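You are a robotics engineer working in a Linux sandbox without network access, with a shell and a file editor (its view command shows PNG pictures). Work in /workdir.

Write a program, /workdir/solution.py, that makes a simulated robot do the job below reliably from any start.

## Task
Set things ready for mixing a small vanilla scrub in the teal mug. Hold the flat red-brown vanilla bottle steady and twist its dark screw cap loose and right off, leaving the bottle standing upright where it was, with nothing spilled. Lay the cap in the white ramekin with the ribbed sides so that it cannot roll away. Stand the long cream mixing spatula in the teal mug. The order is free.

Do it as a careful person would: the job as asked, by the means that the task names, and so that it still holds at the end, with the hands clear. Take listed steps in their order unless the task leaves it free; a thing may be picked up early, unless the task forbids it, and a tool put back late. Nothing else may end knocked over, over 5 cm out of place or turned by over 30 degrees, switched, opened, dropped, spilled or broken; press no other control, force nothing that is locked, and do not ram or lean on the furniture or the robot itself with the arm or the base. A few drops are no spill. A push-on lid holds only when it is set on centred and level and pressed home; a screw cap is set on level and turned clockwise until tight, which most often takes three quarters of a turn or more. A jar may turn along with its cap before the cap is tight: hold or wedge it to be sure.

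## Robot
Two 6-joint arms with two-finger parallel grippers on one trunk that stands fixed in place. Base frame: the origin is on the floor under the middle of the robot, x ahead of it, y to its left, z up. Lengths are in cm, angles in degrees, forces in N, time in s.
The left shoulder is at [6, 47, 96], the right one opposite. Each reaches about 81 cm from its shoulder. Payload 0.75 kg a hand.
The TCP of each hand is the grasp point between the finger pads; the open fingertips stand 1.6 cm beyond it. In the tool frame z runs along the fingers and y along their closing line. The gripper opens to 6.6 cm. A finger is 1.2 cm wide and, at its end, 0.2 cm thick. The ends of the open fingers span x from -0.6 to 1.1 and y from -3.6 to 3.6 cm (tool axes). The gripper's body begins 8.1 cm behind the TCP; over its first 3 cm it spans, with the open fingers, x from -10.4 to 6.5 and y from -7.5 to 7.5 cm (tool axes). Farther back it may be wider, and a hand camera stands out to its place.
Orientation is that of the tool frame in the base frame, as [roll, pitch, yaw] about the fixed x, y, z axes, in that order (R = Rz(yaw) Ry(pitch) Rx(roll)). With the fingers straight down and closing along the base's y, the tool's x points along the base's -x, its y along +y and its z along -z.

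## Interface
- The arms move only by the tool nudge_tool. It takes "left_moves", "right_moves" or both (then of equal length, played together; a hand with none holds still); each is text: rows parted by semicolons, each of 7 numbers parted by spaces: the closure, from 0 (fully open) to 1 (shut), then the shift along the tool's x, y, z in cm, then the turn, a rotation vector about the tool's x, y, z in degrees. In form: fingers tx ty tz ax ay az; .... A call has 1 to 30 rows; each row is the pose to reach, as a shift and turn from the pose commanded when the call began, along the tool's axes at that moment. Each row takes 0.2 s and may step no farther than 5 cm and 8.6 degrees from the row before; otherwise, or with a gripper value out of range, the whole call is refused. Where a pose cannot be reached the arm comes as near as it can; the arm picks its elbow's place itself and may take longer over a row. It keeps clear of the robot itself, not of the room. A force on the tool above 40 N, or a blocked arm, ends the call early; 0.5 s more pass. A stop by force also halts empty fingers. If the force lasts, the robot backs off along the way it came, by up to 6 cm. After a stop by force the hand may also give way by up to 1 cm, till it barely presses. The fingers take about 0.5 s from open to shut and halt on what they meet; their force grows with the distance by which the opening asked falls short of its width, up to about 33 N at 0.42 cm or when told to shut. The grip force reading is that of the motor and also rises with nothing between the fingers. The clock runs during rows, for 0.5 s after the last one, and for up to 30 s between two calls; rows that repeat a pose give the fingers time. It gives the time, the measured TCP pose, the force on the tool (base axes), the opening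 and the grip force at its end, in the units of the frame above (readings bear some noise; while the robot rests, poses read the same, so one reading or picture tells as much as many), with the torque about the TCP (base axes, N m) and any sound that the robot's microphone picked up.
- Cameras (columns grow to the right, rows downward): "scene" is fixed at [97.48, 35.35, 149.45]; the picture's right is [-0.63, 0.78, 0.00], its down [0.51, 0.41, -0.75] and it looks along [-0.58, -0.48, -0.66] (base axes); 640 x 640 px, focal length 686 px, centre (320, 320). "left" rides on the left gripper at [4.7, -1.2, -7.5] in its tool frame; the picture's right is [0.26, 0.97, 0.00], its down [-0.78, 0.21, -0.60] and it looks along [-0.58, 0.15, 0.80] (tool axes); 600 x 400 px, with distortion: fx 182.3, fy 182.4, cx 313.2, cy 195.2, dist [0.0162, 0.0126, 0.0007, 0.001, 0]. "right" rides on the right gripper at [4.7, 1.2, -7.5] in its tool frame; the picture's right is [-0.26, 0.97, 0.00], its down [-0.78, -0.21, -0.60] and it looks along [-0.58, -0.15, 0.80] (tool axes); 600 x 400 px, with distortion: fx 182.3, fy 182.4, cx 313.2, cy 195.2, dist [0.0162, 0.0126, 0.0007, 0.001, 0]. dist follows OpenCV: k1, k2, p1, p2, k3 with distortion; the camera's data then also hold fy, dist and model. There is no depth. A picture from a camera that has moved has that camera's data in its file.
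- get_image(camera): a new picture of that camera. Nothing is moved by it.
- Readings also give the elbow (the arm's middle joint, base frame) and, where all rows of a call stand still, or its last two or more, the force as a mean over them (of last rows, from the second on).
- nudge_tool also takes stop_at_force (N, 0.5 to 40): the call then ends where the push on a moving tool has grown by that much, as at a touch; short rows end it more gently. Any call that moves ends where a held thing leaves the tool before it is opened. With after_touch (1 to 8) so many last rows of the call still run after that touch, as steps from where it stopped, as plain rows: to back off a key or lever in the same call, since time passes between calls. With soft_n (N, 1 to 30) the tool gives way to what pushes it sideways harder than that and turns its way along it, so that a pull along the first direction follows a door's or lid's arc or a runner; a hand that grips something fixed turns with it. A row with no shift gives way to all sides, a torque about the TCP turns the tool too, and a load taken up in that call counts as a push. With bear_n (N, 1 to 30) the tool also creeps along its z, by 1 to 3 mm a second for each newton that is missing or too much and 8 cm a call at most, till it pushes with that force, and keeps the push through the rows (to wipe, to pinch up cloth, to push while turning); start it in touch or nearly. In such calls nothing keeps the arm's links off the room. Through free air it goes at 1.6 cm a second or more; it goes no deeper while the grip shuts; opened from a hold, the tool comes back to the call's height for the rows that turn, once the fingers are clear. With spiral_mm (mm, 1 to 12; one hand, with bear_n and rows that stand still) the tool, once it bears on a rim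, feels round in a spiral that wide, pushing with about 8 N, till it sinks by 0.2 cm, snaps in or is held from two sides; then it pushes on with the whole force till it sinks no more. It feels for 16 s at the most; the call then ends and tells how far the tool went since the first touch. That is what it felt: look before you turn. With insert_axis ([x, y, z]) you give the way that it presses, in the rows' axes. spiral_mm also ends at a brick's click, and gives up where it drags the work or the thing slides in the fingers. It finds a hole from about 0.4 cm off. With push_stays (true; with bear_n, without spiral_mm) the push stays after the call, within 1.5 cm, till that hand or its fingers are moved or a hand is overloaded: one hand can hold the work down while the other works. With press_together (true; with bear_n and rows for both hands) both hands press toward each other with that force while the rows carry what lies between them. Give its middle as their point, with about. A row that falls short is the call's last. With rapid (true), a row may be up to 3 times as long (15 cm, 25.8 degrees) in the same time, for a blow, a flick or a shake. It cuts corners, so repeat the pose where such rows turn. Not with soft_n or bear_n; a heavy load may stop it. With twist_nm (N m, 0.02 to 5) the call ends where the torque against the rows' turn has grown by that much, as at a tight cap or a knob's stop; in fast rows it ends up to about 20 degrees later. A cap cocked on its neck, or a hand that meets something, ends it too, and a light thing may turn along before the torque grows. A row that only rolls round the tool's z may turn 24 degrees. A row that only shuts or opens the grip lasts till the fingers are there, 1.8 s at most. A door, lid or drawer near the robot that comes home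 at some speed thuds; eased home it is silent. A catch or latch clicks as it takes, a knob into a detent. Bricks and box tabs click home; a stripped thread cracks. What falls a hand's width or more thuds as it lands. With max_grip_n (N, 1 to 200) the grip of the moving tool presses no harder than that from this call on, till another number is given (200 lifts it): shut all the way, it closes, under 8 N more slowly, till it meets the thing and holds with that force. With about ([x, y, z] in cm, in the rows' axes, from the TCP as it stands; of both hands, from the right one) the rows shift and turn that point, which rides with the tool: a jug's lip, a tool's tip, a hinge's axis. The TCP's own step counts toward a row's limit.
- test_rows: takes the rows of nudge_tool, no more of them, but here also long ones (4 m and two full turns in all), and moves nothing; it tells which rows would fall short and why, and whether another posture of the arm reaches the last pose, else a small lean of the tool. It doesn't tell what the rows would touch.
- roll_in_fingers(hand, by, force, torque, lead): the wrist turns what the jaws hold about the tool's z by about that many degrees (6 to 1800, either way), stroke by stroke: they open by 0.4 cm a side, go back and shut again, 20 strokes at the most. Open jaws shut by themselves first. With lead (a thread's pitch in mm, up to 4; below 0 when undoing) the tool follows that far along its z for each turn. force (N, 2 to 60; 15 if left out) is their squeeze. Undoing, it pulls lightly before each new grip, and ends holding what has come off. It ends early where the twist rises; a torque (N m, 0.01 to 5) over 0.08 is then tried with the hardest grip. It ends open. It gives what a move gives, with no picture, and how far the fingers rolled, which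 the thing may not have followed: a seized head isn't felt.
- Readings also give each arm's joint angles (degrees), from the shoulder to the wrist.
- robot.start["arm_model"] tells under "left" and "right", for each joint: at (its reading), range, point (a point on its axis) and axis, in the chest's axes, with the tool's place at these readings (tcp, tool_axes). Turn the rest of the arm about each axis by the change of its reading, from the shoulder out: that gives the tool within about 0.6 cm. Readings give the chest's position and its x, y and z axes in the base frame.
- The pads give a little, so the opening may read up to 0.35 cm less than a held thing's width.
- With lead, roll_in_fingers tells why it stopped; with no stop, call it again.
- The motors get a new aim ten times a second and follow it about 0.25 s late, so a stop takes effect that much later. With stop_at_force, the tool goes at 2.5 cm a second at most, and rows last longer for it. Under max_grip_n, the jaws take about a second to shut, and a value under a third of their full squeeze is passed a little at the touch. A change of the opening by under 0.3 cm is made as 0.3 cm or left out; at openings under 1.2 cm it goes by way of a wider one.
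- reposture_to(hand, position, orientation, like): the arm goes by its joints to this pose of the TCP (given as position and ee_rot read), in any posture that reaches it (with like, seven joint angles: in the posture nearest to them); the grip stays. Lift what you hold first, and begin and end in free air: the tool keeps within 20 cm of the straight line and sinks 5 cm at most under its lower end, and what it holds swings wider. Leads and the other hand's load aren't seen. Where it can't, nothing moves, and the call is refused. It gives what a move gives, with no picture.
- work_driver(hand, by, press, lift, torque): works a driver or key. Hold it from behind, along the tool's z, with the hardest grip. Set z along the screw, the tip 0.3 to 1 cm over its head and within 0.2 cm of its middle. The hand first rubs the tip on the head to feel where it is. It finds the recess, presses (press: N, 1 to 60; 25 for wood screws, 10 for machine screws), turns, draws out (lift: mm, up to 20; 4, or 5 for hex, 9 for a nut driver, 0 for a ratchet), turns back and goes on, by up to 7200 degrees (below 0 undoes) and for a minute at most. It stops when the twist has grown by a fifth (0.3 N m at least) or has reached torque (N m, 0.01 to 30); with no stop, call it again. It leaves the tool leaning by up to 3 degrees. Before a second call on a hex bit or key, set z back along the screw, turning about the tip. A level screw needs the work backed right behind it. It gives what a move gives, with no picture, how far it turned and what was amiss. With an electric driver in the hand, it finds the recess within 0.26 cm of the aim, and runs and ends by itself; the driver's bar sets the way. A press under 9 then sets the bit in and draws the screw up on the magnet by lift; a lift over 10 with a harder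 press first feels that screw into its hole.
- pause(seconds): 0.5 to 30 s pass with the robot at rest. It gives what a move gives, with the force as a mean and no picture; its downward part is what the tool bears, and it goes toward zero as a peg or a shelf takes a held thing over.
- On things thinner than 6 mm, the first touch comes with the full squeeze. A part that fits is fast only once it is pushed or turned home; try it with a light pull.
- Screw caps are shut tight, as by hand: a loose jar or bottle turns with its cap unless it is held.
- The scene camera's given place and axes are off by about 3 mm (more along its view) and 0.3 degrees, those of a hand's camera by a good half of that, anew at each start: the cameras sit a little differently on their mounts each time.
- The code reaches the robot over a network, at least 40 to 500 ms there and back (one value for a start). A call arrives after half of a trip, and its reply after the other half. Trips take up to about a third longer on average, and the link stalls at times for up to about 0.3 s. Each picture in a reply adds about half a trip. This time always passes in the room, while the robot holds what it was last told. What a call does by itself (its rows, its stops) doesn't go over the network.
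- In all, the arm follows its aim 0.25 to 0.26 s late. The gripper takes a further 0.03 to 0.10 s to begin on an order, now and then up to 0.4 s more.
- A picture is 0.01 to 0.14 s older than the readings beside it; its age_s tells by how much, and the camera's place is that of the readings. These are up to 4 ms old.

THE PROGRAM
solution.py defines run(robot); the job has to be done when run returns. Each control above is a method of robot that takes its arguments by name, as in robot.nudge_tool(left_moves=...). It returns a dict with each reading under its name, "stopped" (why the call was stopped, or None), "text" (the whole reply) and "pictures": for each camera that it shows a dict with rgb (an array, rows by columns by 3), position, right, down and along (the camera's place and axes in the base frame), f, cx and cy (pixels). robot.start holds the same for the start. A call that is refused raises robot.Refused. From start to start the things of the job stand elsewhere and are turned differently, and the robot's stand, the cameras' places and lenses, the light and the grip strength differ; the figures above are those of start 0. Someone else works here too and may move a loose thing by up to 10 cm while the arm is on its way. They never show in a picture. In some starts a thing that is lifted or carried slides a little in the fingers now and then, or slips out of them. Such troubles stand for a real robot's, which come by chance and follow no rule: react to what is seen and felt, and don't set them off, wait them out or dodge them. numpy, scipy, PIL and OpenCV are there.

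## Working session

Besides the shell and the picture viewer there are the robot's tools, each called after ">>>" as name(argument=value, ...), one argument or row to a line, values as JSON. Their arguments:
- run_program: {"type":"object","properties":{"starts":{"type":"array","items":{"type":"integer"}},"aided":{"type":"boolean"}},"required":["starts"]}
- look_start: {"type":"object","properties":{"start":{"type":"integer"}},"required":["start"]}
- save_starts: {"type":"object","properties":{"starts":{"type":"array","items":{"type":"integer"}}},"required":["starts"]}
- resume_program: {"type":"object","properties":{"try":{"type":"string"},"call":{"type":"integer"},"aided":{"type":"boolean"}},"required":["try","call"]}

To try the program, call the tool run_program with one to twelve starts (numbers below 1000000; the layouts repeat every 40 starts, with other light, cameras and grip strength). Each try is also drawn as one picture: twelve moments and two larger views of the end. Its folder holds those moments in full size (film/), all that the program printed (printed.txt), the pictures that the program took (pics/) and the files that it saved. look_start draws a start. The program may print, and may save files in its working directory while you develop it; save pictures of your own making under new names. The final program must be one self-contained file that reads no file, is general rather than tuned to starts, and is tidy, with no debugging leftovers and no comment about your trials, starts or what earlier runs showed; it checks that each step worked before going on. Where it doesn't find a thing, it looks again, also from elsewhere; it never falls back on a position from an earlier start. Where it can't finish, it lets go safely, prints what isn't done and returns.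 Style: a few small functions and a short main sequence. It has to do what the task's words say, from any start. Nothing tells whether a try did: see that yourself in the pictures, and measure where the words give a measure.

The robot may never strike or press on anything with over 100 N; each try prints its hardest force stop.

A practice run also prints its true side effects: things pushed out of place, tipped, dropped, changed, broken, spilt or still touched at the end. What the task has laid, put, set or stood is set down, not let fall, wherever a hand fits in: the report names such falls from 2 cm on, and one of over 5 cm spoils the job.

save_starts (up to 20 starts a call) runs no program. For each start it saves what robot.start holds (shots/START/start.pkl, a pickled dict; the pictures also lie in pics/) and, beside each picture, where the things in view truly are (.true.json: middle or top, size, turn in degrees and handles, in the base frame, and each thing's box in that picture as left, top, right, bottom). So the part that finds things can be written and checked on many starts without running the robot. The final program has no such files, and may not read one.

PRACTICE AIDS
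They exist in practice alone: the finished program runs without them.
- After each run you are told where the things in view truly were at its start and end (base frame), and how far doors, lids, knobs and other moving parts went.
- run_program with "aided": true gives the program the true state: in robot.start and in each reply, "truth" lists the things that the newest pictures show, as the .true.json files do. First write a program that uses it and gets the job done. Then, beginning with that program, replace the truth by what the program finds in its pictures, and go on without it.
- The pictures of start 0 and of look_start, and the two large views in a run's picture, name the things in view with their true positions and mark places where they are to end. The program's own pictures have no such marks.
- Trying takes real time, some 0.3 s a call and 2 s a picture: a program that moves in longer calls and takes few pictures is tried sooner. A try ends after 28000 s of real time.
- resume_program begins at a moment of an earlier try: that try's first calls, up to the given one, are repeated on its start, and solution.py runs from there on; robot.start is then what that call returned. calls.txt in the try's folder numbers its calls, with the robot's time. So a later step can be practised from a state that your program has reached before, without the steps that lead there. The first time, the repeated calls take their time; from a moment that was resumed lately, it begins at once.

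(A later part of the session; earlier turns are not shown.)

```bash
cd /workdir; cat src/f_plan.py
```

```text
# ---------------------------------------------------------------- choosing grasps and places

APPROACH, STROKE, LEAST_TURN = 7.0, 50.0, 270.0
ON_TABLE = {TABLE_TOP: 9}
AWKWARD = 45


@dataclass(frozen=True, eq=False)
class Grasp:
    """The tool's pose in a thing's frame, the thing's width there, how far the hand opens, and a cost.

    The hand may then go on to a second pose: to turn the cap, or to draw round a thing that it
    meets askew. Such a thing ends in a square grasp as the fingers shut.
    """
    pose: Pose
    width: float
    opening: float
    cost: float
    then: Pose = None
    square: "Grasp" = None


def grasp_at(point, heading, tilt, roll, *rest):
    return Grasp(Pose(np.array(point, float), aim(heading, tilt, roll)), *rest)


def body_grasp(heading, tilt, roll, short):
    """The bottle by its flat faces or, less firmly, by its narrow sides."""
    faces = heading % 180 == 0
    point = rz(heading) @ [-short * (1.3 if faces else .5), 0, 5.5]
    return grasp_at(point, heading, tilt, roll, *((2.5, 5.5, 0) if faces else (4.6, WIDEST, 12)))


def neck_grasp(heading, tilt, roll, *rest):
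    return grasp_at((0, 0, 10.3 - tilt / 120), heading, tilt, roll, 2.2, 4.5, *rest)


def flat_grasp(x, heading, tilt, roll, *rest):
    """A low thing, with the fingertips on the table."""
    tips = np.array([(edge, 0, 1.6) for edge in (-.6, .7)]) @ aim(0, tilt, roll).T
    return grasp_at([x, 0, 0] + rz(heading) @ [-tips[:, 0].mean(), 0, -tips[:, 2].min()], heading, tilt, roll, *rest)


def twist_grasp(heading, tilt, roll):
    grasp = neck_grasp(heading, tilt, roll, tilt / 8)
    return replace(grasp, then=grasp.pose.moved(0, STROKE * UP))


def spatula_grasp(x, heading, tilt, roll):
    return flat_grasp(x, heading, tilt, roll, 1.2, 3.6, tilt / 15 + 2 * abs(x + 4))


def skew_grasp(x, heading, tilt, roll, skew, draw):
    """The spatula met askew. It is drawn round its blade by some angle or, with none, turns in the fingers."""
    square, pivot = spatula_grasp(x, heading, tilt, roll), np.array([8 if draw else x, 0, 0])
    turn = rz(np.sign(skew) * draw or skew)
    return Grasp(flat_grasp(x, heading + skew, tilt, roll, 0, 0, 0).pose, 1.2, 3.6 + abs(skew) / 40,
                 square.cost + abs(skew) + draw / 3, Pose(pivot - turn @ pivot, turn) @ square.pose, square)


def bearings(step, *tilts):
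    """Headings, tilts and rolls of a hand that points down or slants, with its closing line level."""
    return [(heading, tilt, roll) for heading in range(0, 360, step) for tilt in tilts for roll in (0, 180)
            if tilt or not roll]


HOLDS = [body_grasp(*way, 1) for way in bearings(90, 42, 52, 60, 75)]
TWISTS = [twist_grasp(*way) for way in bearings(20, 0, 20, 35, 48)]
CARRIES = [body_grasp(*way, 0) for way in bearings(90, 0, 25, 50)] + [
    neck_grasp(*way, 25) for way in bearings(30, 0, 25, 45, 65)]
GRASPS = {
    "cap": [flat_grasp(0, *way, 2.1, 4.5, way[1] / 5) for way in bearings(30, 0, 20, 40)],
    "spatula": [spatula_grasp(x, *way) for x in (2, -1, -2.5, -4, -5.5, -7) for way in bearings(180, 0, 20, 30, 40, 55)]}
SKEWS = [skew_grasp(x, *way, skew, draw) for x in (-1, -4, -5.5) for way in bearings(180, 20, 30, 40, 55)
         for skew in (-50, -35, -18, 18, 35, 50) for draw in (0, 25, 36)]


def strain(path):
    """The cost of coming near a stretched elbow or a straight wrist."""
    return .05 * max(50 - path[:, 2].min(), 0) ** 2 + .1 * max(28 - abs(path[:, 4]).min(), 0) ** 2


def crowding(gap):
    return 60 * np.exp(-1.3 * gap) if gap > .2 else np.inf


def stretch(bench, arm, poses, starts=None, **situation):
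    """The cost of a run of the tool through poses, and its postures; inf if it cannot be done."""
    paths = [arm.trace(poses, q) for q in (arm.postures(poses[0]) if starts is None else starts)]
    paths = [np.array(path) for path in paths if path and min(abs(q[4]) for q in path) > 12]
    if not paths:
        return np.inf, None
    path = min(paths, key=lambda path: strain(path) + .02 * abs(path[:, [3, 5]]).max(0).sum())
    return strain(path) + crowding(bench.rooms(arm, path, **situation).min()), path


def reach(bench, arm, thing, grasp, pose=None):
    """The cost of coming up to a thing, or of leaving it, and the postures on the way."""
    pose = pose or thing.pose
    at = pose @ grasp.pose
    if np.linalg.norm(at.back(HAND).p - shoulder(arm.side)) > UPPER_ARM + FOREARM:
        return np.inf, None
    poses = [at.back(share * APPROACH) for share in (1, .5, 0)]
    poses += at.toward(pose @ grasp.then, (.5, 1)) if grasp.then else []
    cost, path = stretch(bench, arm, poses, opening=grasp.opening, leeway=ON_TABLE, gone=thing)
    if grasp.square and cost < np.inf:
        swept = pose.toward(poses[-1] @ grasp.square.pose.inverse(), np.linspace(.2, 1, 5))
        points = np.array([bulk_balls(thing.shape, step)[:, :3] for step in swept])
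        cost += crowding(gaps(bench.round_about(thing), points).min() + .3)
    return cost + grasp.cost, path


def ranked(options):
    return sorted((option for option in options if option[0] < np.inf), key=lambda option: option[0])


def cheapest(options, appraise, usual=0):
    """The least total cost and its plan, of options (cost, ...) that appraise turns into (extra cost, plan).

    Options that could only win with less than the usual extra cost are passed over.
    """
    best = np.inf, None
    for cost, *option in ranked(options):
        if cost + usual >= best[0]:
            break
        extra, plan = appraise(*option)
        if cost + extra < best[0]:
            best = cost + extra, plan
    return best


def picks(bench, thing, grasps, pose=None, arms=None):
    """All ways to take a thing as (cost, arm, grasp, postures), the best first."""
    ways = [(arm, grasp, *reach(bench, arm, thing, grasp, pose))
            for arm in arms or bench.free_arms() for grasp in grasps]
    return ranked((cost, arm, grasp, path) for arm, grasp, cost, path in ways)


def sites(bench, thing, turns, spacing):
    """Free places on the table for a thing as (cost of the way there, pose)."""
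    cells = GRID[::spacing, ::spacing][bench.depth[::spacing, ::spacing] > 3]
    others, found = bench.round_about(thing), []
    for turn in turns:
        axes = rz(bearing(thing.pose.R[:, 0]) + turn)
        points = cells[:, None] + bulk_balls(thing.shape, Pose(np.zeros(3), axes))[:, :3]
        depth = ndimage.map_coordinates(bench.depth, np.moveaxis(points - GRID[0, 0], -1, 0)[:2], order=1)
        free = (depth.min(1) > 3) & (gaps(others, points, True).min(1) > 3)
        found += [(np.linalg.norm((cell - thing.pose.p)[:2]) + abs(turn) / 12, Pose(cell, axes)) for cell in cells[free]]
    return found


def low_carry(bench, arm, thing, grasp, q, goal):
    """The cost of carrying a thing straight to a goal and leaving it, and the least height that does for it."""
    leaving = reach(bench, arm, thing, grasp, goal)[0] - grasp.cost
    offset = thing.pose.offset_to(goal)
    shares = np.linspace(0, 1, int(max(np.linalg.norm(offset[:3]) / 3, np.linalg.norm(offset[3:]) / 15)) + 2)
    for lift in (1.5, 6.5, 12) if leaving < np.inf else ():
        poses = [pose.moved(lift * UP) @ grasp.pose for pose in thing.pose.toward(goal, shares)]
        cost = stretch(bench, arm, poses + [goal @ grasp.pose], [q], opening=grasp.width, gone=thing,
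                       leeway=ON_TABLE, load=(thing.shape, grasp.pose.inverse()))[0]
        if cost < np.inf:
            return (cost + leaving) / 2 + 5 * (lift - 1.5), lift
    return np.inf, None


def carrier(bench, thing, options, goal):
    """Of some ways to take a thing, the best for carrying it to a goal."""
    return cheapest(options, lambda arm, grasp, path: (
        low_carry(bench, arm, thing, grasp, path[-1], goal)[0], (arm, grasp)))


def twister(twists, holder, holder_balls):
    """Of some ways to turn the cap, the best for the other hand beside the holding one."""
    return cheapest([twist for twist in twists if twist[1] is not holder], lambda arm, grasp, path: (
        crowding(apart(arm.balls(path, grasp.opening), holder_balls)), (arm, grasp, path)))


def plan_uncapping(bench, bottle):
    """Who takes the bottle how, where to, and if that hand can go on to hold it for the twist."""
    holds, carries = picks(bench, bottle, HOLDS), picks(bench, bottle, CARRIES)[:8]

    @functools.cache
    def twists_at(x, y):
        return picks(bench, bottle, TWISTS, on_table(x, y))

    def appraise(site):
        def team(holder, grasp, path):
            cost = twister(twists_at(*site.p[:2]), holder, holder.balls(path[-1], grasp.width))[0]
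            if site is bottle.pose or cost == np.inf:
                return cost, (holder, grasp, site, True)
            same = [(cost / 2, *way) for cost, *way in holds if way[0] is holder and way[1] is grasp]
            extra, way = carrier(bench, bottle, same, site)
            if extra > 40:
                extra, way = min((extra, way), carrier(bench, bottle, [(40 + c / 2, *w) for c, *w in carries], site),
                                 key=lambda option: option[0])
            return cost + extra, way and (*way, site, way[1] is grasp)
        return cheapest(picks(bench, bottle, HOLDS, site), team)

    elsewhere = [(35 + 3 * cost, site) for cost, site in sites(bench, bottle, range(-60, 91, 30), 3)]
    cost, plan = cheapest([(0, bottle.pose), *elsewhere], appraise, 30)
    note('plan_uncapping %.1f' % cost, plan and (plan[0].side, plan[1].width, np.degrees(np.arccos(-plan[1].pose.R[2, 2])).round(), bottle.pose.offset_to(plan[2])[[0, 1, 5]].round(), plan[3]))
    if not plan:
        raise Trouble("no way to hold the bottle and turn its cap")
    return plan


def in_mug(mug, grasp):
    """Tool poses, with their costs, in which the spatula's blade is on the mug's floor."""
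    for heading, lean in itertools.product(range(0, 360, 20), (-24, -10, 10, 24)):
        axes = rz(heading) @ ry(90 - lean)
        tip = mug.pose.p + rz(heading) @ [lean / 17, 0, 1.1]
        yield 6 - abs(lean) / 4, Pose(tip - axes @ [8.7, 0, .2], axes) @ grasp


def in_ramekin(ramekin, grasp):
    """Tool poses, with their costs, in which the cap is just over the ramekin's floor."""
    cap = grasp.inverse()
    for way, (beyond, height) in itertools.product(bearings(30, 0, 20, 35, 48), ((0, 2.3), (1.2, 2.3), (1.2, 3.1))):
        axes, middle = aim(*way), ramekin.pose.p + rz(way[0]) @ [beyond, 0, height]
        slant = np.degrees(np.arccos(min(abs((axes @ cap.R)[2, 2]), 1)))
        yield slant / 5 + 2 * beyond + 10 * (height - 2.3), Pose(middle - axes @ cap.place([0, 0, .75]), axes)


def stowing(bench, arm, thing, grasp):
    """The cost of lowering a held thing into its vessel and leaving it; the tool's goal and the posture over it."""
    vessel, goals = bench.things[VESSELS[thing.shape]], in_mug if thing.shape == "spatula" else in_ramekin
    rise = SHAPES[vessel.shape].bulk[3] + 1

    def appraise(at):
        poses = [at.moved(share * rise * UP) for share in (1, .5, 0)] + [at.back(APPROACH / 2), at.back(APPROACH)]
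        cost, path = stretch(bench, arm, poses, opening=2.8, leeway={**ON_TABLE, vessel: .8}, gone=thing)
        return cost, cost < np.inf and (at, path[0])
    return cheapest(goals(vessel, grasp), appraise)


def relay(bench, thing, options):
    """Of some ways to hold a thing, one for laying it where a hand can take it on to its vessel, and that place.

    The thing may be rolled a little to one side as it is let go.
    """
    onward = []
    for arm in bench.arms.values():
        costs = {grasp: stowing(bench, arm, thing, grasp.pose)[0] for grasp in GRASPS[thing.shape] if grasp.cost < 9}
        after_regrasp = min(costs.values()) + 2 * AWKWARD
        onward += [(min(costs.get(grasp, np.inf), after_regrasp), arm, grasp) for grasp in GRASPS[thing.shape]]

    def appraise(site):
        second = cheapest(onward, lambda arm, grasp: (reach(bench, arm, thing, grasp, site)[0], None))[0]
        ways = [(cost + abs(roll) / 2, arm, grasp, site @ Pose(abs(roll) / 80 * UP, spin([roll, 0., 0.])))
                for cost, arm, grasp, _ in options for roll in (0, -22, 22) if second < np.inf]
        first, plan = cheapest(ways, lambda arm, grasp, pose: (
            reach(bench, arm, thing, grasp.square or grasp, pose)[0], (arm, grasp, pose)))
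        return first + second, plan
    return cheapest([(2 * cost, site) for cost, site in sites(bench, thing, range(-180, 180, 30), 4)], appraise)


def plan_stowing(bench, thing):
    """Who takes a thing how; and, if no hand can take it straight to its vessel, where to lay it first."""
    here = picks(bench, thing, GRASPS[thing.shape])
    if thing.shape == "spatula" and not (here and here[0][0] < 25):
        here = ranked(here + picks(bench, thing, SKEWS))
    cost, plan = cheapest(here, lambda arm, grasp, _: (
        stowing(bench, arm, thing, (grasp.square or grasp).pose)[0], (arm, grasp, None)))
    if here and cost > here[0][0] + AWKWARD:
        extra, other = relay(bench, thing, here[:10])
        cost, plan = (extra, other) if extra < cost else (cost, plan)
    note('plan_stowing %.1f' % cost, thing.shape, plan and (plan[0].side, plan[1].pose.p[0].round(), np.degrees(np.arccos(-plan[1].pose.R[2, 2])).round(), plan[1].square and (bearing(plan[1].pose.R[:, 1]).round() % 180 - 90, np.linalg.norm(plan[1].then.p - plan[1].pose.p).round()), plan[2] and thing.pose.offset_to(plan[2])[[0, 1, 5]].round()))
    if not plan:
        raise Trouble(f"no way to bring the {thing.shape} to its place")
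    return plan
```

```bash
cd /workdir; cat src/g_steps.py; cat dev/wrap.py
```

```text
# ---------------------------------------------------------------- handling things

def take(bench, arm, thing, grasp):
    """Shut the fingers on a thing, having looked on the way that it is still there."""
    arm.grip(grasp.opening)
    bench.travel(arm, reach(bench, arm, thing, grasp)[1][0])
    bench.check()
    flat = grasp.pose.p[2] < 2.5
    for back, within in ((APPROACH / 2, .4), (.5 * flat, .15)):
        bench.look(arm, thing)
        arm.settle((thing.pose @ grasp.pose).back(back), within=within)
    bench.look(arm, thing)
    if flat:
        for pose in filter(None, (grasp.pose, grasp.then)):
            arm.glide((thing.pose @ pose).moved(-.5 * UP), .4)
    else:
        arm.settle(thing.pose @ grasp.pose)
    note('at', (thing.pose @ grasp.pose).offset_to(arm.tool()))
    arm.grip(0)
    note('took', thing.shape, arm.opening, (thing.pose @ grasp.pose).offset_to(arm.tool()))
    if abs(arm.opening - grasp.width) > .75:
        raise Trouble(f"the {arm.side} hand missed the {thing.shape}")
    arm.load, arm.grasp = thing, replace(grasp.square or grasp, width=arm.opening)


def still_held(arm):
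    if arm.opening < min(arm.grasp.width - .6, 1):
        raise Trouble(f"the {arm.load.shape} slipped out of the {arm.side} hand")


def lift(arm, height, pace=1.5):
    """Raise a hand by up to some height, as far as its arm reaches."""
    for rise in np.arange(height, .9, -1.5):
        if arm.trace(arm.tool().toward(arm.tool().moved(rise * UP), (.5, 1)), arm.q):
            return arm.glide(arm.tool().moved(rise * UP), pace)


def set_down(arm, goal):
    """Lower what a hand holds onto the table; the fingers stay shut."""
    arm.settle((goal @ arm.grasp.pose).moved(1.2 * UP), 1, within=.25)
    arm.glide((goal @ arm.grasp.pose).moved(-.3 * UP), .3)
    note('set', goal.offset_to(arm.load.pose), arm.opening)
    still_held(arm)
    arm.load.pose = on_table(*arm.load.pose.p[:2], bearing(arm.load.pose.R[:, 0]))
    arm.load = None


def let_go(arm, opening):
    arm.load = None
    arm.grip(opening)
    arm.glide(arm.tool().back(APPROACH).moved(.3 * UP))


def carry_low(bench, arm, goal):
    """Move the upright bottle to another place, close over the table."""
    height = low_carry(bench, arm, arm.load, arm.grasp, arm.q, goal)[1]
    if not height:
        raise Trouble("no clear way to carry the bottle")
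    arm.settle(arm.tool().moved(height * UP), .5, within=.4)
    still_held(arm)
    arm.glide((goal @ arm.grasp.pose).moved(height * UP), .8)
    still_held(arm)
    set_down(arm, goal)


def swung(bench, arm):
    """Check on a held thing, and tell if it now hangs otherwise in the fingers than was thought."""
    still_held(arm)
    if arm.load.shape != "spatula":
        return False
    pose = hanging([bench.picture(camera) for camera in ("scene", *SIDE)], arm.load, arm.tool())
    if pose:
        arm.load.pose, arm.grasp = pose, replace(arm.grasp, pose=pose.inverse() @ arm.tool())
    return bool(pose)


def lay_aside(bench, arm, site):
    """Carry a flat thing over the others and lay it on the table."""
    path = reach(bench, arm, arm.load, arm.grasp, site)[1]
    bench.travel(arm, arm.postures((site @ arm.grasp.pose).moved(3 * UP), path[-1])[0])
    if not swung(bench, arm):
        set_down(arm, site)
        let_go(arm, arm.grasp.opening)
        bench.rest()


def stow(bench, arm, at, over):
    """Carry a held thing over its vessel and, if it still hangs as planned, lower it in and leave it."""
    name = arm.load.shape
    vessel = bench.things[VESSELS[name]]
    within = at.moved(-vessel.pose.p)
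    bench.travel(arm, over)
    bench.check()
    bench.look(arm, vessel)
    if swung(bench, arm):
        return
    at = within.moved(vessel.pose.p)
    arm.settle(at.moved((SHAPES[vessel.shape].bulk[3] + .5) * UP), within=.3)
    arm.settle(at.moved(2 * UP), 1, within=.25)
    arm.glide(at, .4)
    note('stow', at.offset_to(arm.tool()))
    bench.picture(arm.side);bench.picture('scene')
    still_held(arm)
    bench.tried.add(name)
    let_go(arm, arm.grasp.width + (1.6 if name == "spatula" else .6))
    arm.grip(WIDEST)
    del bench.things[name]
    if not bench.find_stowed([bench.picture(arm.side), bench.picture("scene")], name):
        raise Trouble(f"the {name} is not seen in the {vessel.shape}")
    bench.travel(arm, REST)


def put_in(bench, name):
    """Bring a thing into its vessel, by way of the table and the other hand if need be."""
    for _ in range(6):
        if name in bench.stowed:
            return
        thing, site = bench.things[name], None
        arm = bench.carrying(thing)
        if not arm:
            arm, grasp, site = plan_stowing(bench, thing)
            take(bench, arm, thing, grasp)
            lift(arm, 12)
        if swung(bench, arm):
            site = None
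        cost, plan = (np.inf, None) if site else stowing(bench, arm, thing, arm.grasp.pose)
        if not site and cost > AWKWARD:
            extra, other = relay(bench, thing, [(0, arm, arm.grasp, None)])
            site = other[-1] if extra < cost else None
        note('put_in %.1f' % cost, site and site.p)
        if site:
            lay_aside(bench, arm, site)
        elif plan:
            stow(bench, arm, *plan)
        else:
            break
    raise Trouble(f"no way to bring the {name} to the {VESSELS[name]}")


# ---------------------------------------------------------------- the bottle

def hold_bottle(bench, bottle):
    """Take hold of the bottle where it stands or, if the hands cannot both work there, close by."""
    for _ in range(3):
        holder, grasp, site, ready = plan_uncapping(bench, bottle)
        stays = site is bottle.pose
        take(bench, holder, bottle, grasp)
        bench.home = bench.home or bottle.pose
        if not stays:
            carry_low(bench, holder, site)
        holder.load = None
        if ready:
            return holder
        let_go(holder, grasp.opening)
        bench.rest()
    raise Trouble("no way to hold the bottle and turn its cap")


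def press_down(holder, bottle):
    """Keep the held bottle on the table, so that it cannot tilt in the fingers."""
    holder.glide((bottle.pose @ holder.grasp.pose).moved(-.6 * UP), .3)


def gives_way(arm):
    """Pull lightly at the cap, and tell if it parts from the bottle in the other hand."""
    start, before = arm.tool(), arm.tool().p[2] - arm.partner.tool().p[2]
    with contextlib.suppress(Stopped):
        arm.glide(start.moved(1.4 * UP), .35)
    parted = arm.tool().p[2] - arm.partner.tool().p[2] - before
    note('pull %.2f' % parted, arm.tool().p - start.p, arm.opening, tr())
    if parted < .55:
        arm.glide(start, .4)
    return parted >= .55


def twist_off(bench, arm, bottle, grasp):
    """Turn the cap stroke by stroke till it comes away in the fingers."""
    holder = arm.partner
    for _ in range(24):
        drift = (holder.tool().p - bottle.pose.place(holder.grasp.pose.p)) * [1, 1, 0]
        start = Pose(bottle.pose.p + drift + (grasp.pose.p[2] + min(bench.unscrewed / 1200, .3)) * UP, grasp.pose.R)
        arm.settle(start, 2.5, within=.2)
        arm.grip(0)
        note('stroke', bench.unscrewed, arm.opening, start.offset_to(arm.tool())[:3], tr())
        if abs(arm.opening - grasp.width) > .35:
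            raise Trouble(f"the {arm.side} hand missed the cap")
        arm.glide(arm.tool().moved(0, STROKE * UP), 2.5)
        bench.unscrewed += STROKE
        note('turned', start.offset_to(arm.tool())[:3], (bottle.pose @ holder.grasp.pose).offset_to(holder.tool())[:3], tr())
        if bench.unscrewed > LEAST_TURN and gives_way(arm):
            return
        arm.grip(3.8)
        if bench.unscrewed > LEAST_TURN:
            press_down(holder, bottle)
    raise Trouble("the cap does not come off")


def uncap(bench):
    bottle = bench.things["bottle"]
    if bottle.shape != "capped":
        return
    holder = hold_bottle(bench, bottle)
    press_down(holder, bottle)
    twists = picks(bench, bottle, TWISTS, on_table(*bottle.pose.p[:2]), [holder.partner])
    plan = twister(twists, holder, holder.balls())[1]
    if not plan:
        raise Trouble("no way to turn the cap")
    arm, grasp, path = plan
    arm.grip(grasp.opening)
    bench.travel(arm, path[0])
    for back in (APPROACH / 2, 1.5):
        bench.look(arm)
        arm.settle((on_table(*bottle.pose.p[:2]) @ grasp.pose).back(back), within=.3)
    bench.look(arm)
    twist_off(bench, arm, bottle, grasp)
    cap = Thing("cap", Pose(arm.tool().p - (grasp.pose.p[2] - CAP_SEAT) * UP, np.eye(3)))
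    arm.load, arm.grasp = cap, replace(grasp, pose=cap.pose.inverse() @ arm.tool(), then=None)
    bench.things["cap"], bench.shapes["cap"], bench.shapes["bottle"], bottle.shape = cap, "cap", "bottle", "bottle"
    lift(arm, 3, .5)
    bench.picture('scene'); bench.picture(holder.side); bench.picture(arm.side)
    still_held(arm)
    if not stowing(bench, arm, cap, arm.grasp.pose)[0] < AWKWARD:
        bench.travel(arm, REST)
        put_back(bench)


def put_back(bench):
    """Leave the bottle standing where it was found."""
    bottle = bench.things["bottle"]
    away = np.linalg.norm(bottle.pose.offset_to(bench.home) / [1, 1, 1, 10, 10, 10]) > 1.5
    for arm in bench.free_arms():
        if arm.closure == 1:
            if away and low_carry(bench, arm, bottle, arm.grasp, arm.q, bench.home)[1]:
                arm.load, away = bottle, False
                carry_low(bench, arm, bench.home)
            let_go(arm, arm.grasp.opening)
    bench.rest()
    if away:
        plan = carrier(bench, bottle, picks(bench, bottle, CARRIES + HOLDS), bench.home)[1]
        if not plan:
            raise Trouble("no way to put the bottle back")
        arm, grasp = plan
        take(bench, arm, bottle, grasp)
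        carry_low(bench, arm, bench.home)
        let_go(arm, grasp.opening)
        bench.rest()


# ---------------------------------------------------------------- the job

def back_off(bench):
    """After a trouble: free the hands of all but a safely held cap or spatula, and raise them."""
    for arm in sorted(bench.arms.values(), key=lambda arm: -arm.tool().p[2]):
        with contextlib.suppress(Trouble, bench.robot.Refused):
            if arm.load and arm.opening < .6:
                bench.things = {name: thing for name, thing in bench.things.items() if thing is not arm.load}
                arm.load = None
            if arm.load and arm.load.shape in VESSELS:
                lift(arm, 6)
            elif arm.tool().p[2] < TABLE + 20:
                if arm.load:
                    set_down(arm, on_table(*arm.load.pose.p[:2], bearing(arm.load.pose.R[:, 0])))
                let_go(arm, max(arm.opening + 1.5, 3.6))
            if not arm.load:
                arm.grip(WIDEST)


def run(robot):
    bench = Bench(robot)
    for attempt in range(ATTEMPTS):
        try:
            bench.survey(spread=1 + attempt % 3 / 2)
            put_in(bench, "spatula")
            uncap(bench)
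            put_in(bench, "cap")
            put_back(bench)
            bench.check()
            return print("Done.")
        except (Trouble, robot.Refused) as trouble:
            print(f"Trouble: {trouble}")
            note('TROUBLE', trouble)
            back_off(bench)
    print("Not done")


ATTEMPTS = 3


import sys, pickle as _pickle, traceback as _tb, time as _time
_run = run
class _Dog(BaseException): pass
class _Proxy:
    def __init__(s, robot):
        s._r = robot; s.start = robot.start; s.Refused = robot.Refused; s.log = [('start', {}, robot.start)]
    def __getattr__(s, name):
        f = getattr(s._r, name)
        def g(**k):
            _flush()
            try: o = f(**k)
            except s.Refused as e:
                s.log.append((name, k, {'refused': str(e)})); note('REFUSED', name, e); raise
            s.log.append((name, k, o))
            if o.get('stopped'): note('STOPPED', name, o['stopped'])
            return o
        return g
_P = None
def note(*a):
    with open('notes.txt', 'a') as f: print('[%d]' % (len(_P.log) - 1), *a, file=f)
def run(robot):
    global _P
    np.set_printoptions(precision=2, suppress=True, linewidth=200)
    _P = _Proxy(robot); t = _time.process_time()
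    import signal
    def _dog(*a): raise _Dog()
    signal.signal(signal.SIGPROF, _dog); signal.setitimer(signal.ITIMER_PROF, 420, 5)
    signal.signal(signal.SIGALRM, _dog); signal.setitimer(signal.ITIMER_REAL, 1800, 5)
    try: _run(_P)
    except (Exception, _Dog): note(_tb.format_exc()); print(_tb.format_exc()[-500:])
    finally:
        signal.setitimer(signal.ITIMER_PROF, 0); signal.setitimer(signal.ITIMER_REAL, 0)
        _flush()
        note('cpu %.0f' % (_time.process_time() - t))
        _pickle.dump(_P.log, open('log.pkl', 'wb')); _pickle.dump(_snaps, open('snaps.pkl', 'wb'))
def _overlay(v, things, tag):
    im = v.rgb[..., ::-1].astype(np.uint8).copy()
    cs, _ = cv2.findContours(v.hidden, cv2.RETR_LIST, cv2.CHAIN_APPROX_SIMPLE); cv2.drawContours(im, cs, -1, (255, 100, 0), 1)
    for t in things:
        try:
            for u in v.project(t.pose.place(outline(v, t, 90)[0])): cv2.circle(im, tuple(int(x) for x in np.rint(u)), 0, (0, 0, 255), -1)
        except Exception: pass
    cv2.imwrite('ov_%03d_%s.jpg' % (tag, v.name), im, [cv2.IMWRITE_JPEG_QUALITY, 95])
_picture = Bench.picture
_pending = []
def _flush():
    for b, v, tag in _pending: _overlay(v, list(b.things.values()) + b.clutter, tag)
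    _pending.clear()
def _pic(s, camera):
    v = _picture(s, camera); _snap(s); _pending.append((s, v, len(_P.log) - 1)); return v
Bench.picture = _pic
def tr():
    for n, k, o in _P.log[::-1]:
        if 'truth' in o:
            T = {t['name']: t for t in o['truth']}
            return ' '.join('%s %s %s' % (n[8:11], T[n].get('centre'), T[n].get('yaw')) for n in ('vanilla extract bottle', 'vanilla cap', 'mixing spatula') if n in T)
    return ''
_snaps = {}
def _snap(b):
    T = lambda t: t and (t.shape, t.pose.p.copy(), t.pose.R.copy())
    f = sys._getframe(2); tg = f.f_locals.get('target')
    _snaps[len(_P.log) - 1] = dict(
        who=f.f_code.co_name, target=next((n for n, t in b.things.items() if t is tg), None), things={n: T(t) for n, t in b.things.items()},
        stowed=list(b.stowed), clutter=[T(t) for t in b.clutter], handle=T(b.handle), depth=b.depth, shapes=dict(b.shapes), tried=set(b.tried),
        arms={s: dict(error=a.error, doubt=a.doubt, q=a.q, opening=a.opening, closure=a.closure, command=a.command, load=next((n for n, t in b.things.items() if t is a.load), None),
                      grasp=a.grasp and (a.grasp.pose.p, a.grasp.pose.R, a.grasp.width, a.grasp.opening)) for s, a in b.arms.items()})
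```

```bash
cd /workdir; for f in ed.py kn.py lg.py sm.py snap.py r1.py h1.py lib.py p1.py p2.py; do echo "#### $f"; cat dev/$f; done; nproc; ls runs | tail -12
```

```text
#### ed.py
def sub(f,a,b,new):
    f='/workdir/src/'+f;s=open(f).read();i=s.index(a);j=s.index(b,i) if b else len(s)
    open(f,'w').write(s[:i]+new+s[j:])
def rep(f,a,b):
    f='/workdir/src/'+f;s=open(f).read();assert a in s,(f,a);open(f,'w').write(s.replace(a,b))
#### kn.py
import sys,glob,re
# nt.py RUNPREFIX [a-b]: key notes, or all notes in a range of calls
for rn in sorted(glob.glob('/workdir/runs/'+sys.argv[1]+'*')):
    print('==',rn.split('/')[-1]);L=open(rn+'/notes.txt').read().splitlines()
    for n,l in enumerate(L):
        m=re.match(r'\[(\d+)\] (\S+)',l)
        if len(sys.argv)>2:
            a,b=map(int,sys.argv[2].split('-'));ok=m and a<=int(m[1])<=b
        else:
            nxt=L[n+1] if n+1<len(L) else ''
            ok=not m or m[2] in('plan_stowing','plan_uncapping','took','TROUBLE','STOPPED','REFUSED','stow','set','cpu','Traceback') or ('TROUBLE' in nxt) or (m[2]=='hanging' and not re.search(r'hanging \[[ -]*[06]\. +0\.\]',l)) or (m[2]=='put_in' and 'None' not in l)
        if ok:
            l=re.sub(r'np\.float64|array|[()]','',l);l=re.sub(r' +',' ',l).replace('[ ','[').replace('; the commanded pose is now the measured one','')
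            if m and m[2]=='look' and len(sys.argv)<4: l=re.sub(r'\[[^\[]*?\] (\[[^\[]*\])$',r'\1',l)
            print(l[:150])
#### lg.py
import sys,glob,pickle,numpy as np
rn=sorted(glob.glob('/workdir/runs/'+sys.argv[1]+'*'))[0];L=pickle.load(open(rn+'/log.pkl','rb'))
a,b=map(int,sys.argv[2].split('-'))
for k in range(a,min(b+1,len(L))):
    n,kw,o=L[k]
    if n=='get_image' or 'refused' in o: print(k,n,kw.get('camera'),o.get('refused',''));continue
    print(k,n[:6],*[x[0] for x in kw if x.endswith('moves')],'t%.0f'%o['time'],*['| %s %s q%s w%.2f'%(h[0],np.round(o[h+'_position'],1).tolist(),np.round(o[h+'_joint angles'])[[0,1,3,4,5,6]].astype(int).tolist(),o[h+'_grip_width']) for h in (sys.argv[3:] or ['left','right'])],o['stopped'] or '')
#### sm.py
import sys,glob,cv2
from mont import mont
# sm.py cols scale RUN:idx,idx ...
ims=[];lab=[]
for a in sys.argv[3:]:
    r,ks=a.split(':');r=r.replace('_','_start');rn=glob.glob('/workdir/runs/'+r)[0]
    for k in ks.split(','):
        im=cv2.imread(glob.glob(rn+'/ov_%03d_*'%int(k))[0])
        ims.append(cv2.resize(im,(400,400),interpolation=cv2.INTER_AREA) if im.shape[0]==640 and len(sys.argv[2])<4 else im);lab.append(r[9:]+' '+k)
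mont(ims,'/workdir/dev/z.png',int(sys.argv[1]),float(sys.argv[2]),lab)
#### snap.py
from lib import *
import lib,functools
@functools.lru_cache(2)
def run_data(r):
    rn=glob.glob('/workdir/runs/'+r.replace('_','_start',1) if 'start' not in r else '/workdir/runs/'+r)[0]
    return pickle.load(open(rn+'/log.pkl','rb')),pickle.load(open(rn+'/snaps.pkl','rb'))
def runs(*pre): return [p.split('/')[-1] for x in pre for p in sorted(glob.glob('/workdir/runs/'+x+'*'))]
def bench_at(r,k):
    L,S=run_data(r);k0=max(j for j in S if j<=k);s=S[k0];b=Bench(R0(L[0][2]));T=lambda t:t and Thing(t[0],Pose(t[1],t[2]))
    b.things={n:T(t) for n,t in s['things'].items()};b.stowed={n:b.things[n] for n in s['stowed'] if n in b.things};b.clutter=[T(t) for t in s['clutter']]
    b.handle,b.depth,b.shapes,b.tried=T(s['handle']),s['depth'],dict(s['shapes']),set(s['tried'])
    for h,a in b.arms.items():
        d=s['arms'][h];a.error,a.doubt,a.q,a.opening,a.closure,a.command=(d[n] for n in('error','doubt','q','opening','closure','command'))
        a.load=b.things.get(d['load']);a.grasp=d['grasp'] and Grasp(Pose(*d['grasp'][:2]),*d['grasp'][2:],0)
    class R:
        j=k0
        def get_image(s,camera):
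            while not(L[s.j][0]=='get_image' and L[s.j][1]['camera']==camera): s.j+=1
            return L[s.j][2]
    b.robot=R();return b,s
def truth_at(r,k):
    L,S=run_data(r)
    return {t['name']:t for t in next(o['truth'] for n,_,o in L[k::-1] if 'truth' in o)}
#### r1.py
from snap import *
rng=np.random.default_rng(0)
def scores(b,arm,t):
    view,things=b.picture(arm.side),b.standing()
    arm.calibrate(view.without(b.stowed.values()),things,[SETTLED*(3 if x is t else 1) for x in things]);view.camera=arm.tool()@arm.mount
    v=b.uncovered(view,t);P,N,U=outline_in_sight(v,t);seen,fine=backing(v,t)
    if len(P)<5: return seen,fine,0,0
    r=int(np.clip(.3*v.focal[0]/np.linalg.norm(t.pose.p-v.camera.p),3,7))
    o,c=edge_offsets(v,t,U,N,r+2)
    return seen,fine,edge_score(v,t,U,N,r),np.mean(c*np.exp(-.5*(o/r)**2))
R=[]
for r in runs(*sys.argv[1:]):
    L,S=run_data(r)
    for k,s in S.items():
        if s['target']:
            for d in (0,2.5,6):
                b,_=bench_at(r,k);t=b.things[s['target']];a=rng.uniform(0,360)
                t.pose=t.pose.moved(rz(a)@[d,0,0],[0,0,rng.normal()*d*3.])
                R.append((r[9:],k,t.shape,d,*scores(b,b.arms[L[k][1]['camera']],t)))
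pickle.dump(R,open('/tmp/R.pkl','wb'))
for sh in('spatula','capped','bottle','mug','ramekin'):
    for d in(0,2.5,6):
        X=[x for x in R if x[2]==sh and x[3]==d and x[4]>.15]
        if X: print(sh,d,len(X),*[np.percentile([x[j] for x in X],[0,10,25,50,75,90,100]) for j in(5,6,7)])
for x in R:
    if x[3]==0 and x[4]>.15 and x[5]<.45: print(x[:3],np.array(x[4:]))
#### h1.py
from replay import *
import lib
for rn in sys.argv[1:]:
    L,N=load(rn)
    took=None
    for line in N:
        k=int(re.match(r'\[(\d+)\]',line)[1]) if line[0]=='[' else 0
        if ' look ' in line and 'spatula' in line: side=line.split()[2]
        if 'took spatula' in line:
            b=state(L,N,k);T=true_things(truth(int(rn.split('start')[1])%40))['spatula']
            tool=b.arms[side].tool();g=T.pose.inverse()@tool
            x=round(g.p[0]*2)/2
            G=min([q for q in GRASPS['spatula'] if not q.square],key=lambda q:np.linalg.norm(q.pose.offset_to(g)*[1,.2,.2,.1,.1,.1])).pose
        if 'hanging' in line:
            b=state(L,N,k);V=[view(b,L,j) for j in (k-2,k-1,k)];tool=b.arms[side].tool();true=tool@G.inverse()
            pinch=true.inverse().place(tool.back(-1.4).p)[0]*np.eye(3)[0]
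            print(rn,k,end=' ');hanging(V,Thing('spatula',true),tool);out=[]
            lib.note=lambda *a:0
            for sw,sl in[(15,0),(-15,0),(30,0),(-30,0),(60,0),(-60,0),(0,-2),(45,-2)]:
                p=true@Pose(pinch+ry(sw)@([sl,0,0]-pinch),ry(sw))
                r=hanging(V,Thing("spatula",p),tool) or p;out.append('%.1f'%np.linalg.norm(r.place([8,0,0])-true.place([8,0,0])))
            lib.note=note;print('     tip err',*out)
#### lib.py
import glob,sys,pickle,json,time
for f in sorted(glob.glob('/workdir/src/[a-y]_*.py')): exec(compile(open(f).read(),f,'exec'))
sys.path.insert(0,'/workdir/dev')
from truth import truth,start
from mont import mont
np.set_printoptions(precision=2,suppress=True,linewidth=200)
def q6(o,h): return np.delete(o[h+'_joint angles'],2)
def true_things(T):
    if isinstance(T,list): T={t['name']:t for t in T}
    D={}
    for k,n,sh in [('bottle','vanilla extract bottle','capped'),('mug','mug','mug'),('ramekin','ramekin','ramekin'),('spatula','mixing spatula','spatula')]:
        if n not in T: continue
        t=T[n];c=np.array(t['centre'][:2])
        if k=='mug': c=c-1.87*rz(t['yaw'])[:2,0]
        D[k]=Thing(sh,on_table(*c,t['yaw']))
    return D
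def read_pose(o,h): return Pose(np.array(o[h+'_position']),Rotation.from_euler('xyz',o[h+'_ee_rot'],degrees=True).as_matrix())
def mkview(o,name):
    v=View(name,o['pictures'][name])
    for h in SIDE:
        if h==name: v.hide_fingers(read_pose(o,h),o[h+'_grip_width'])
        else: v.hide_balls(arm_balls(h,*forward(h,q6(o,h)),o[h+'_grip_width']))
    return v
def draw(v,things,scale=1,mask=True):
    im=cv2.resize(v.rgb[...,::-1].astype(np.uint8),None,fx=scale,fy=scale,interpolation=cv2.INTER_CUBIC)
    if mask:
        cs,_=cv2.findContours(cv2.resize(v.hidden,None,fx=scale,fy=scale),cv2.RETR_LIST,cv2.CHAIN_APPROX_SIMPLE);cv2.drawContours(im,cs,-1,(255,100,0),1)
    for t in things:
        P,N=outline(v,t,90)
        for u in v.project(t.pose.place(P)): cv2.circle(im,tuple(int(x) for x in np.rint((u+.5)*scale-.5)),0 if scale<2 else 1,(0,0,255),-1)
    return im
def note(*a): print(*a,flush=True)
def true_clutter(i):
    T=truth(i);e=T['eucalyptus oil bottle'];a=e['yaw']+70;o=np.array([*e['centre'][:2],0])
    tf=lambda x,y:(o+rz(a)@[x-51.5,y-12.5,0])[:2]
    C=[Thing(s,on_table(*tf(x,y))) for s,x,y in[('vial',51.5,12.5),('jar',55.5,0),('jar',63,11.5),('vial',60,-11.5),('vial',63.5,-18.5),('jar',75.5,-2.6)]]
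    L=(GRID-o)@rz(a)+[51.5,12.5,0]
    return C,np.minimum(L[...,0]-20.5,20-L[...,1]).clip(0)
class R0:
    def __init__(s,st): s.start=st
def true_bench(i):
    b=Bench(R0(start(i)));b.things=true_things(truth(i));b.clutter,b.depth=true_clutter(i);m=b.things['mug'].pose
    b.handle=Thing('handle',Pose(m.p+5.7*m.R[:,0],m.R))
    for a in b.arms.values(): a.q=REST.copy()
    return b
#### p1.py
from lib import *
for i in (map(int,sys.argv[1:]) if len(sys.argv)>1 else range(40)):
    b=true_bench(i);T=b.things;t=time.time();out=[]
    def note(*a): out.extend(a)
    import lib;lib.note=note
    try: plan_stowing(b,T['spatula'])
    except (Trouble,KeyError) as e: pass
    t1=time.time();T.pop('spatula',0);out.append('\n    ')
    try:
        h,g,site,ready=plan_uncapping(b,T['bottle'])
        if ready:
            p=reach(b,h,T['bottle'],g,site)[1]
            c,(a,tg,path)=twister(picks(b,T['bottle'],TWISTS,on_table(*site.p[:2])),h,h.balls(p[-1],g.width))
            out.append('twist %.0f tilt %.0f elbow %.0f q5 %.0f hold elbow %.0f'%(c,np.degrees(np.arccos(-tg.pose.R[2,2])),path[:,2].min(),abs(path[:,4]).min(),p[:,2].min()))
            cap=Thing('cap',site);out.append('cap %.0f'%stowing(b,a,cap,Pose(-9*UP,np.eye(3))@tg.pose)[0])
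    except Trouble as e: pass
    print(i,*[str(x).replace('array','').replace('np.float64','') for x in out],'| %.0f %.0f s'%(t1-t,time.time()-t1),flush=True)
#### p2.py
from lib import *
for i in map(int,sys.argv[1:]):
    b=true_bench(i);t=time.time();print(i,end=' ')
    try: plan_stowing(b,b.things['spatula'])
    except Trouble: pass
2
015_start36
016_start36
017_start36
017_start8
018_start36
018_start8
019_start40
019_start42
019_start43
019_start44
019_start46
019_start68
```

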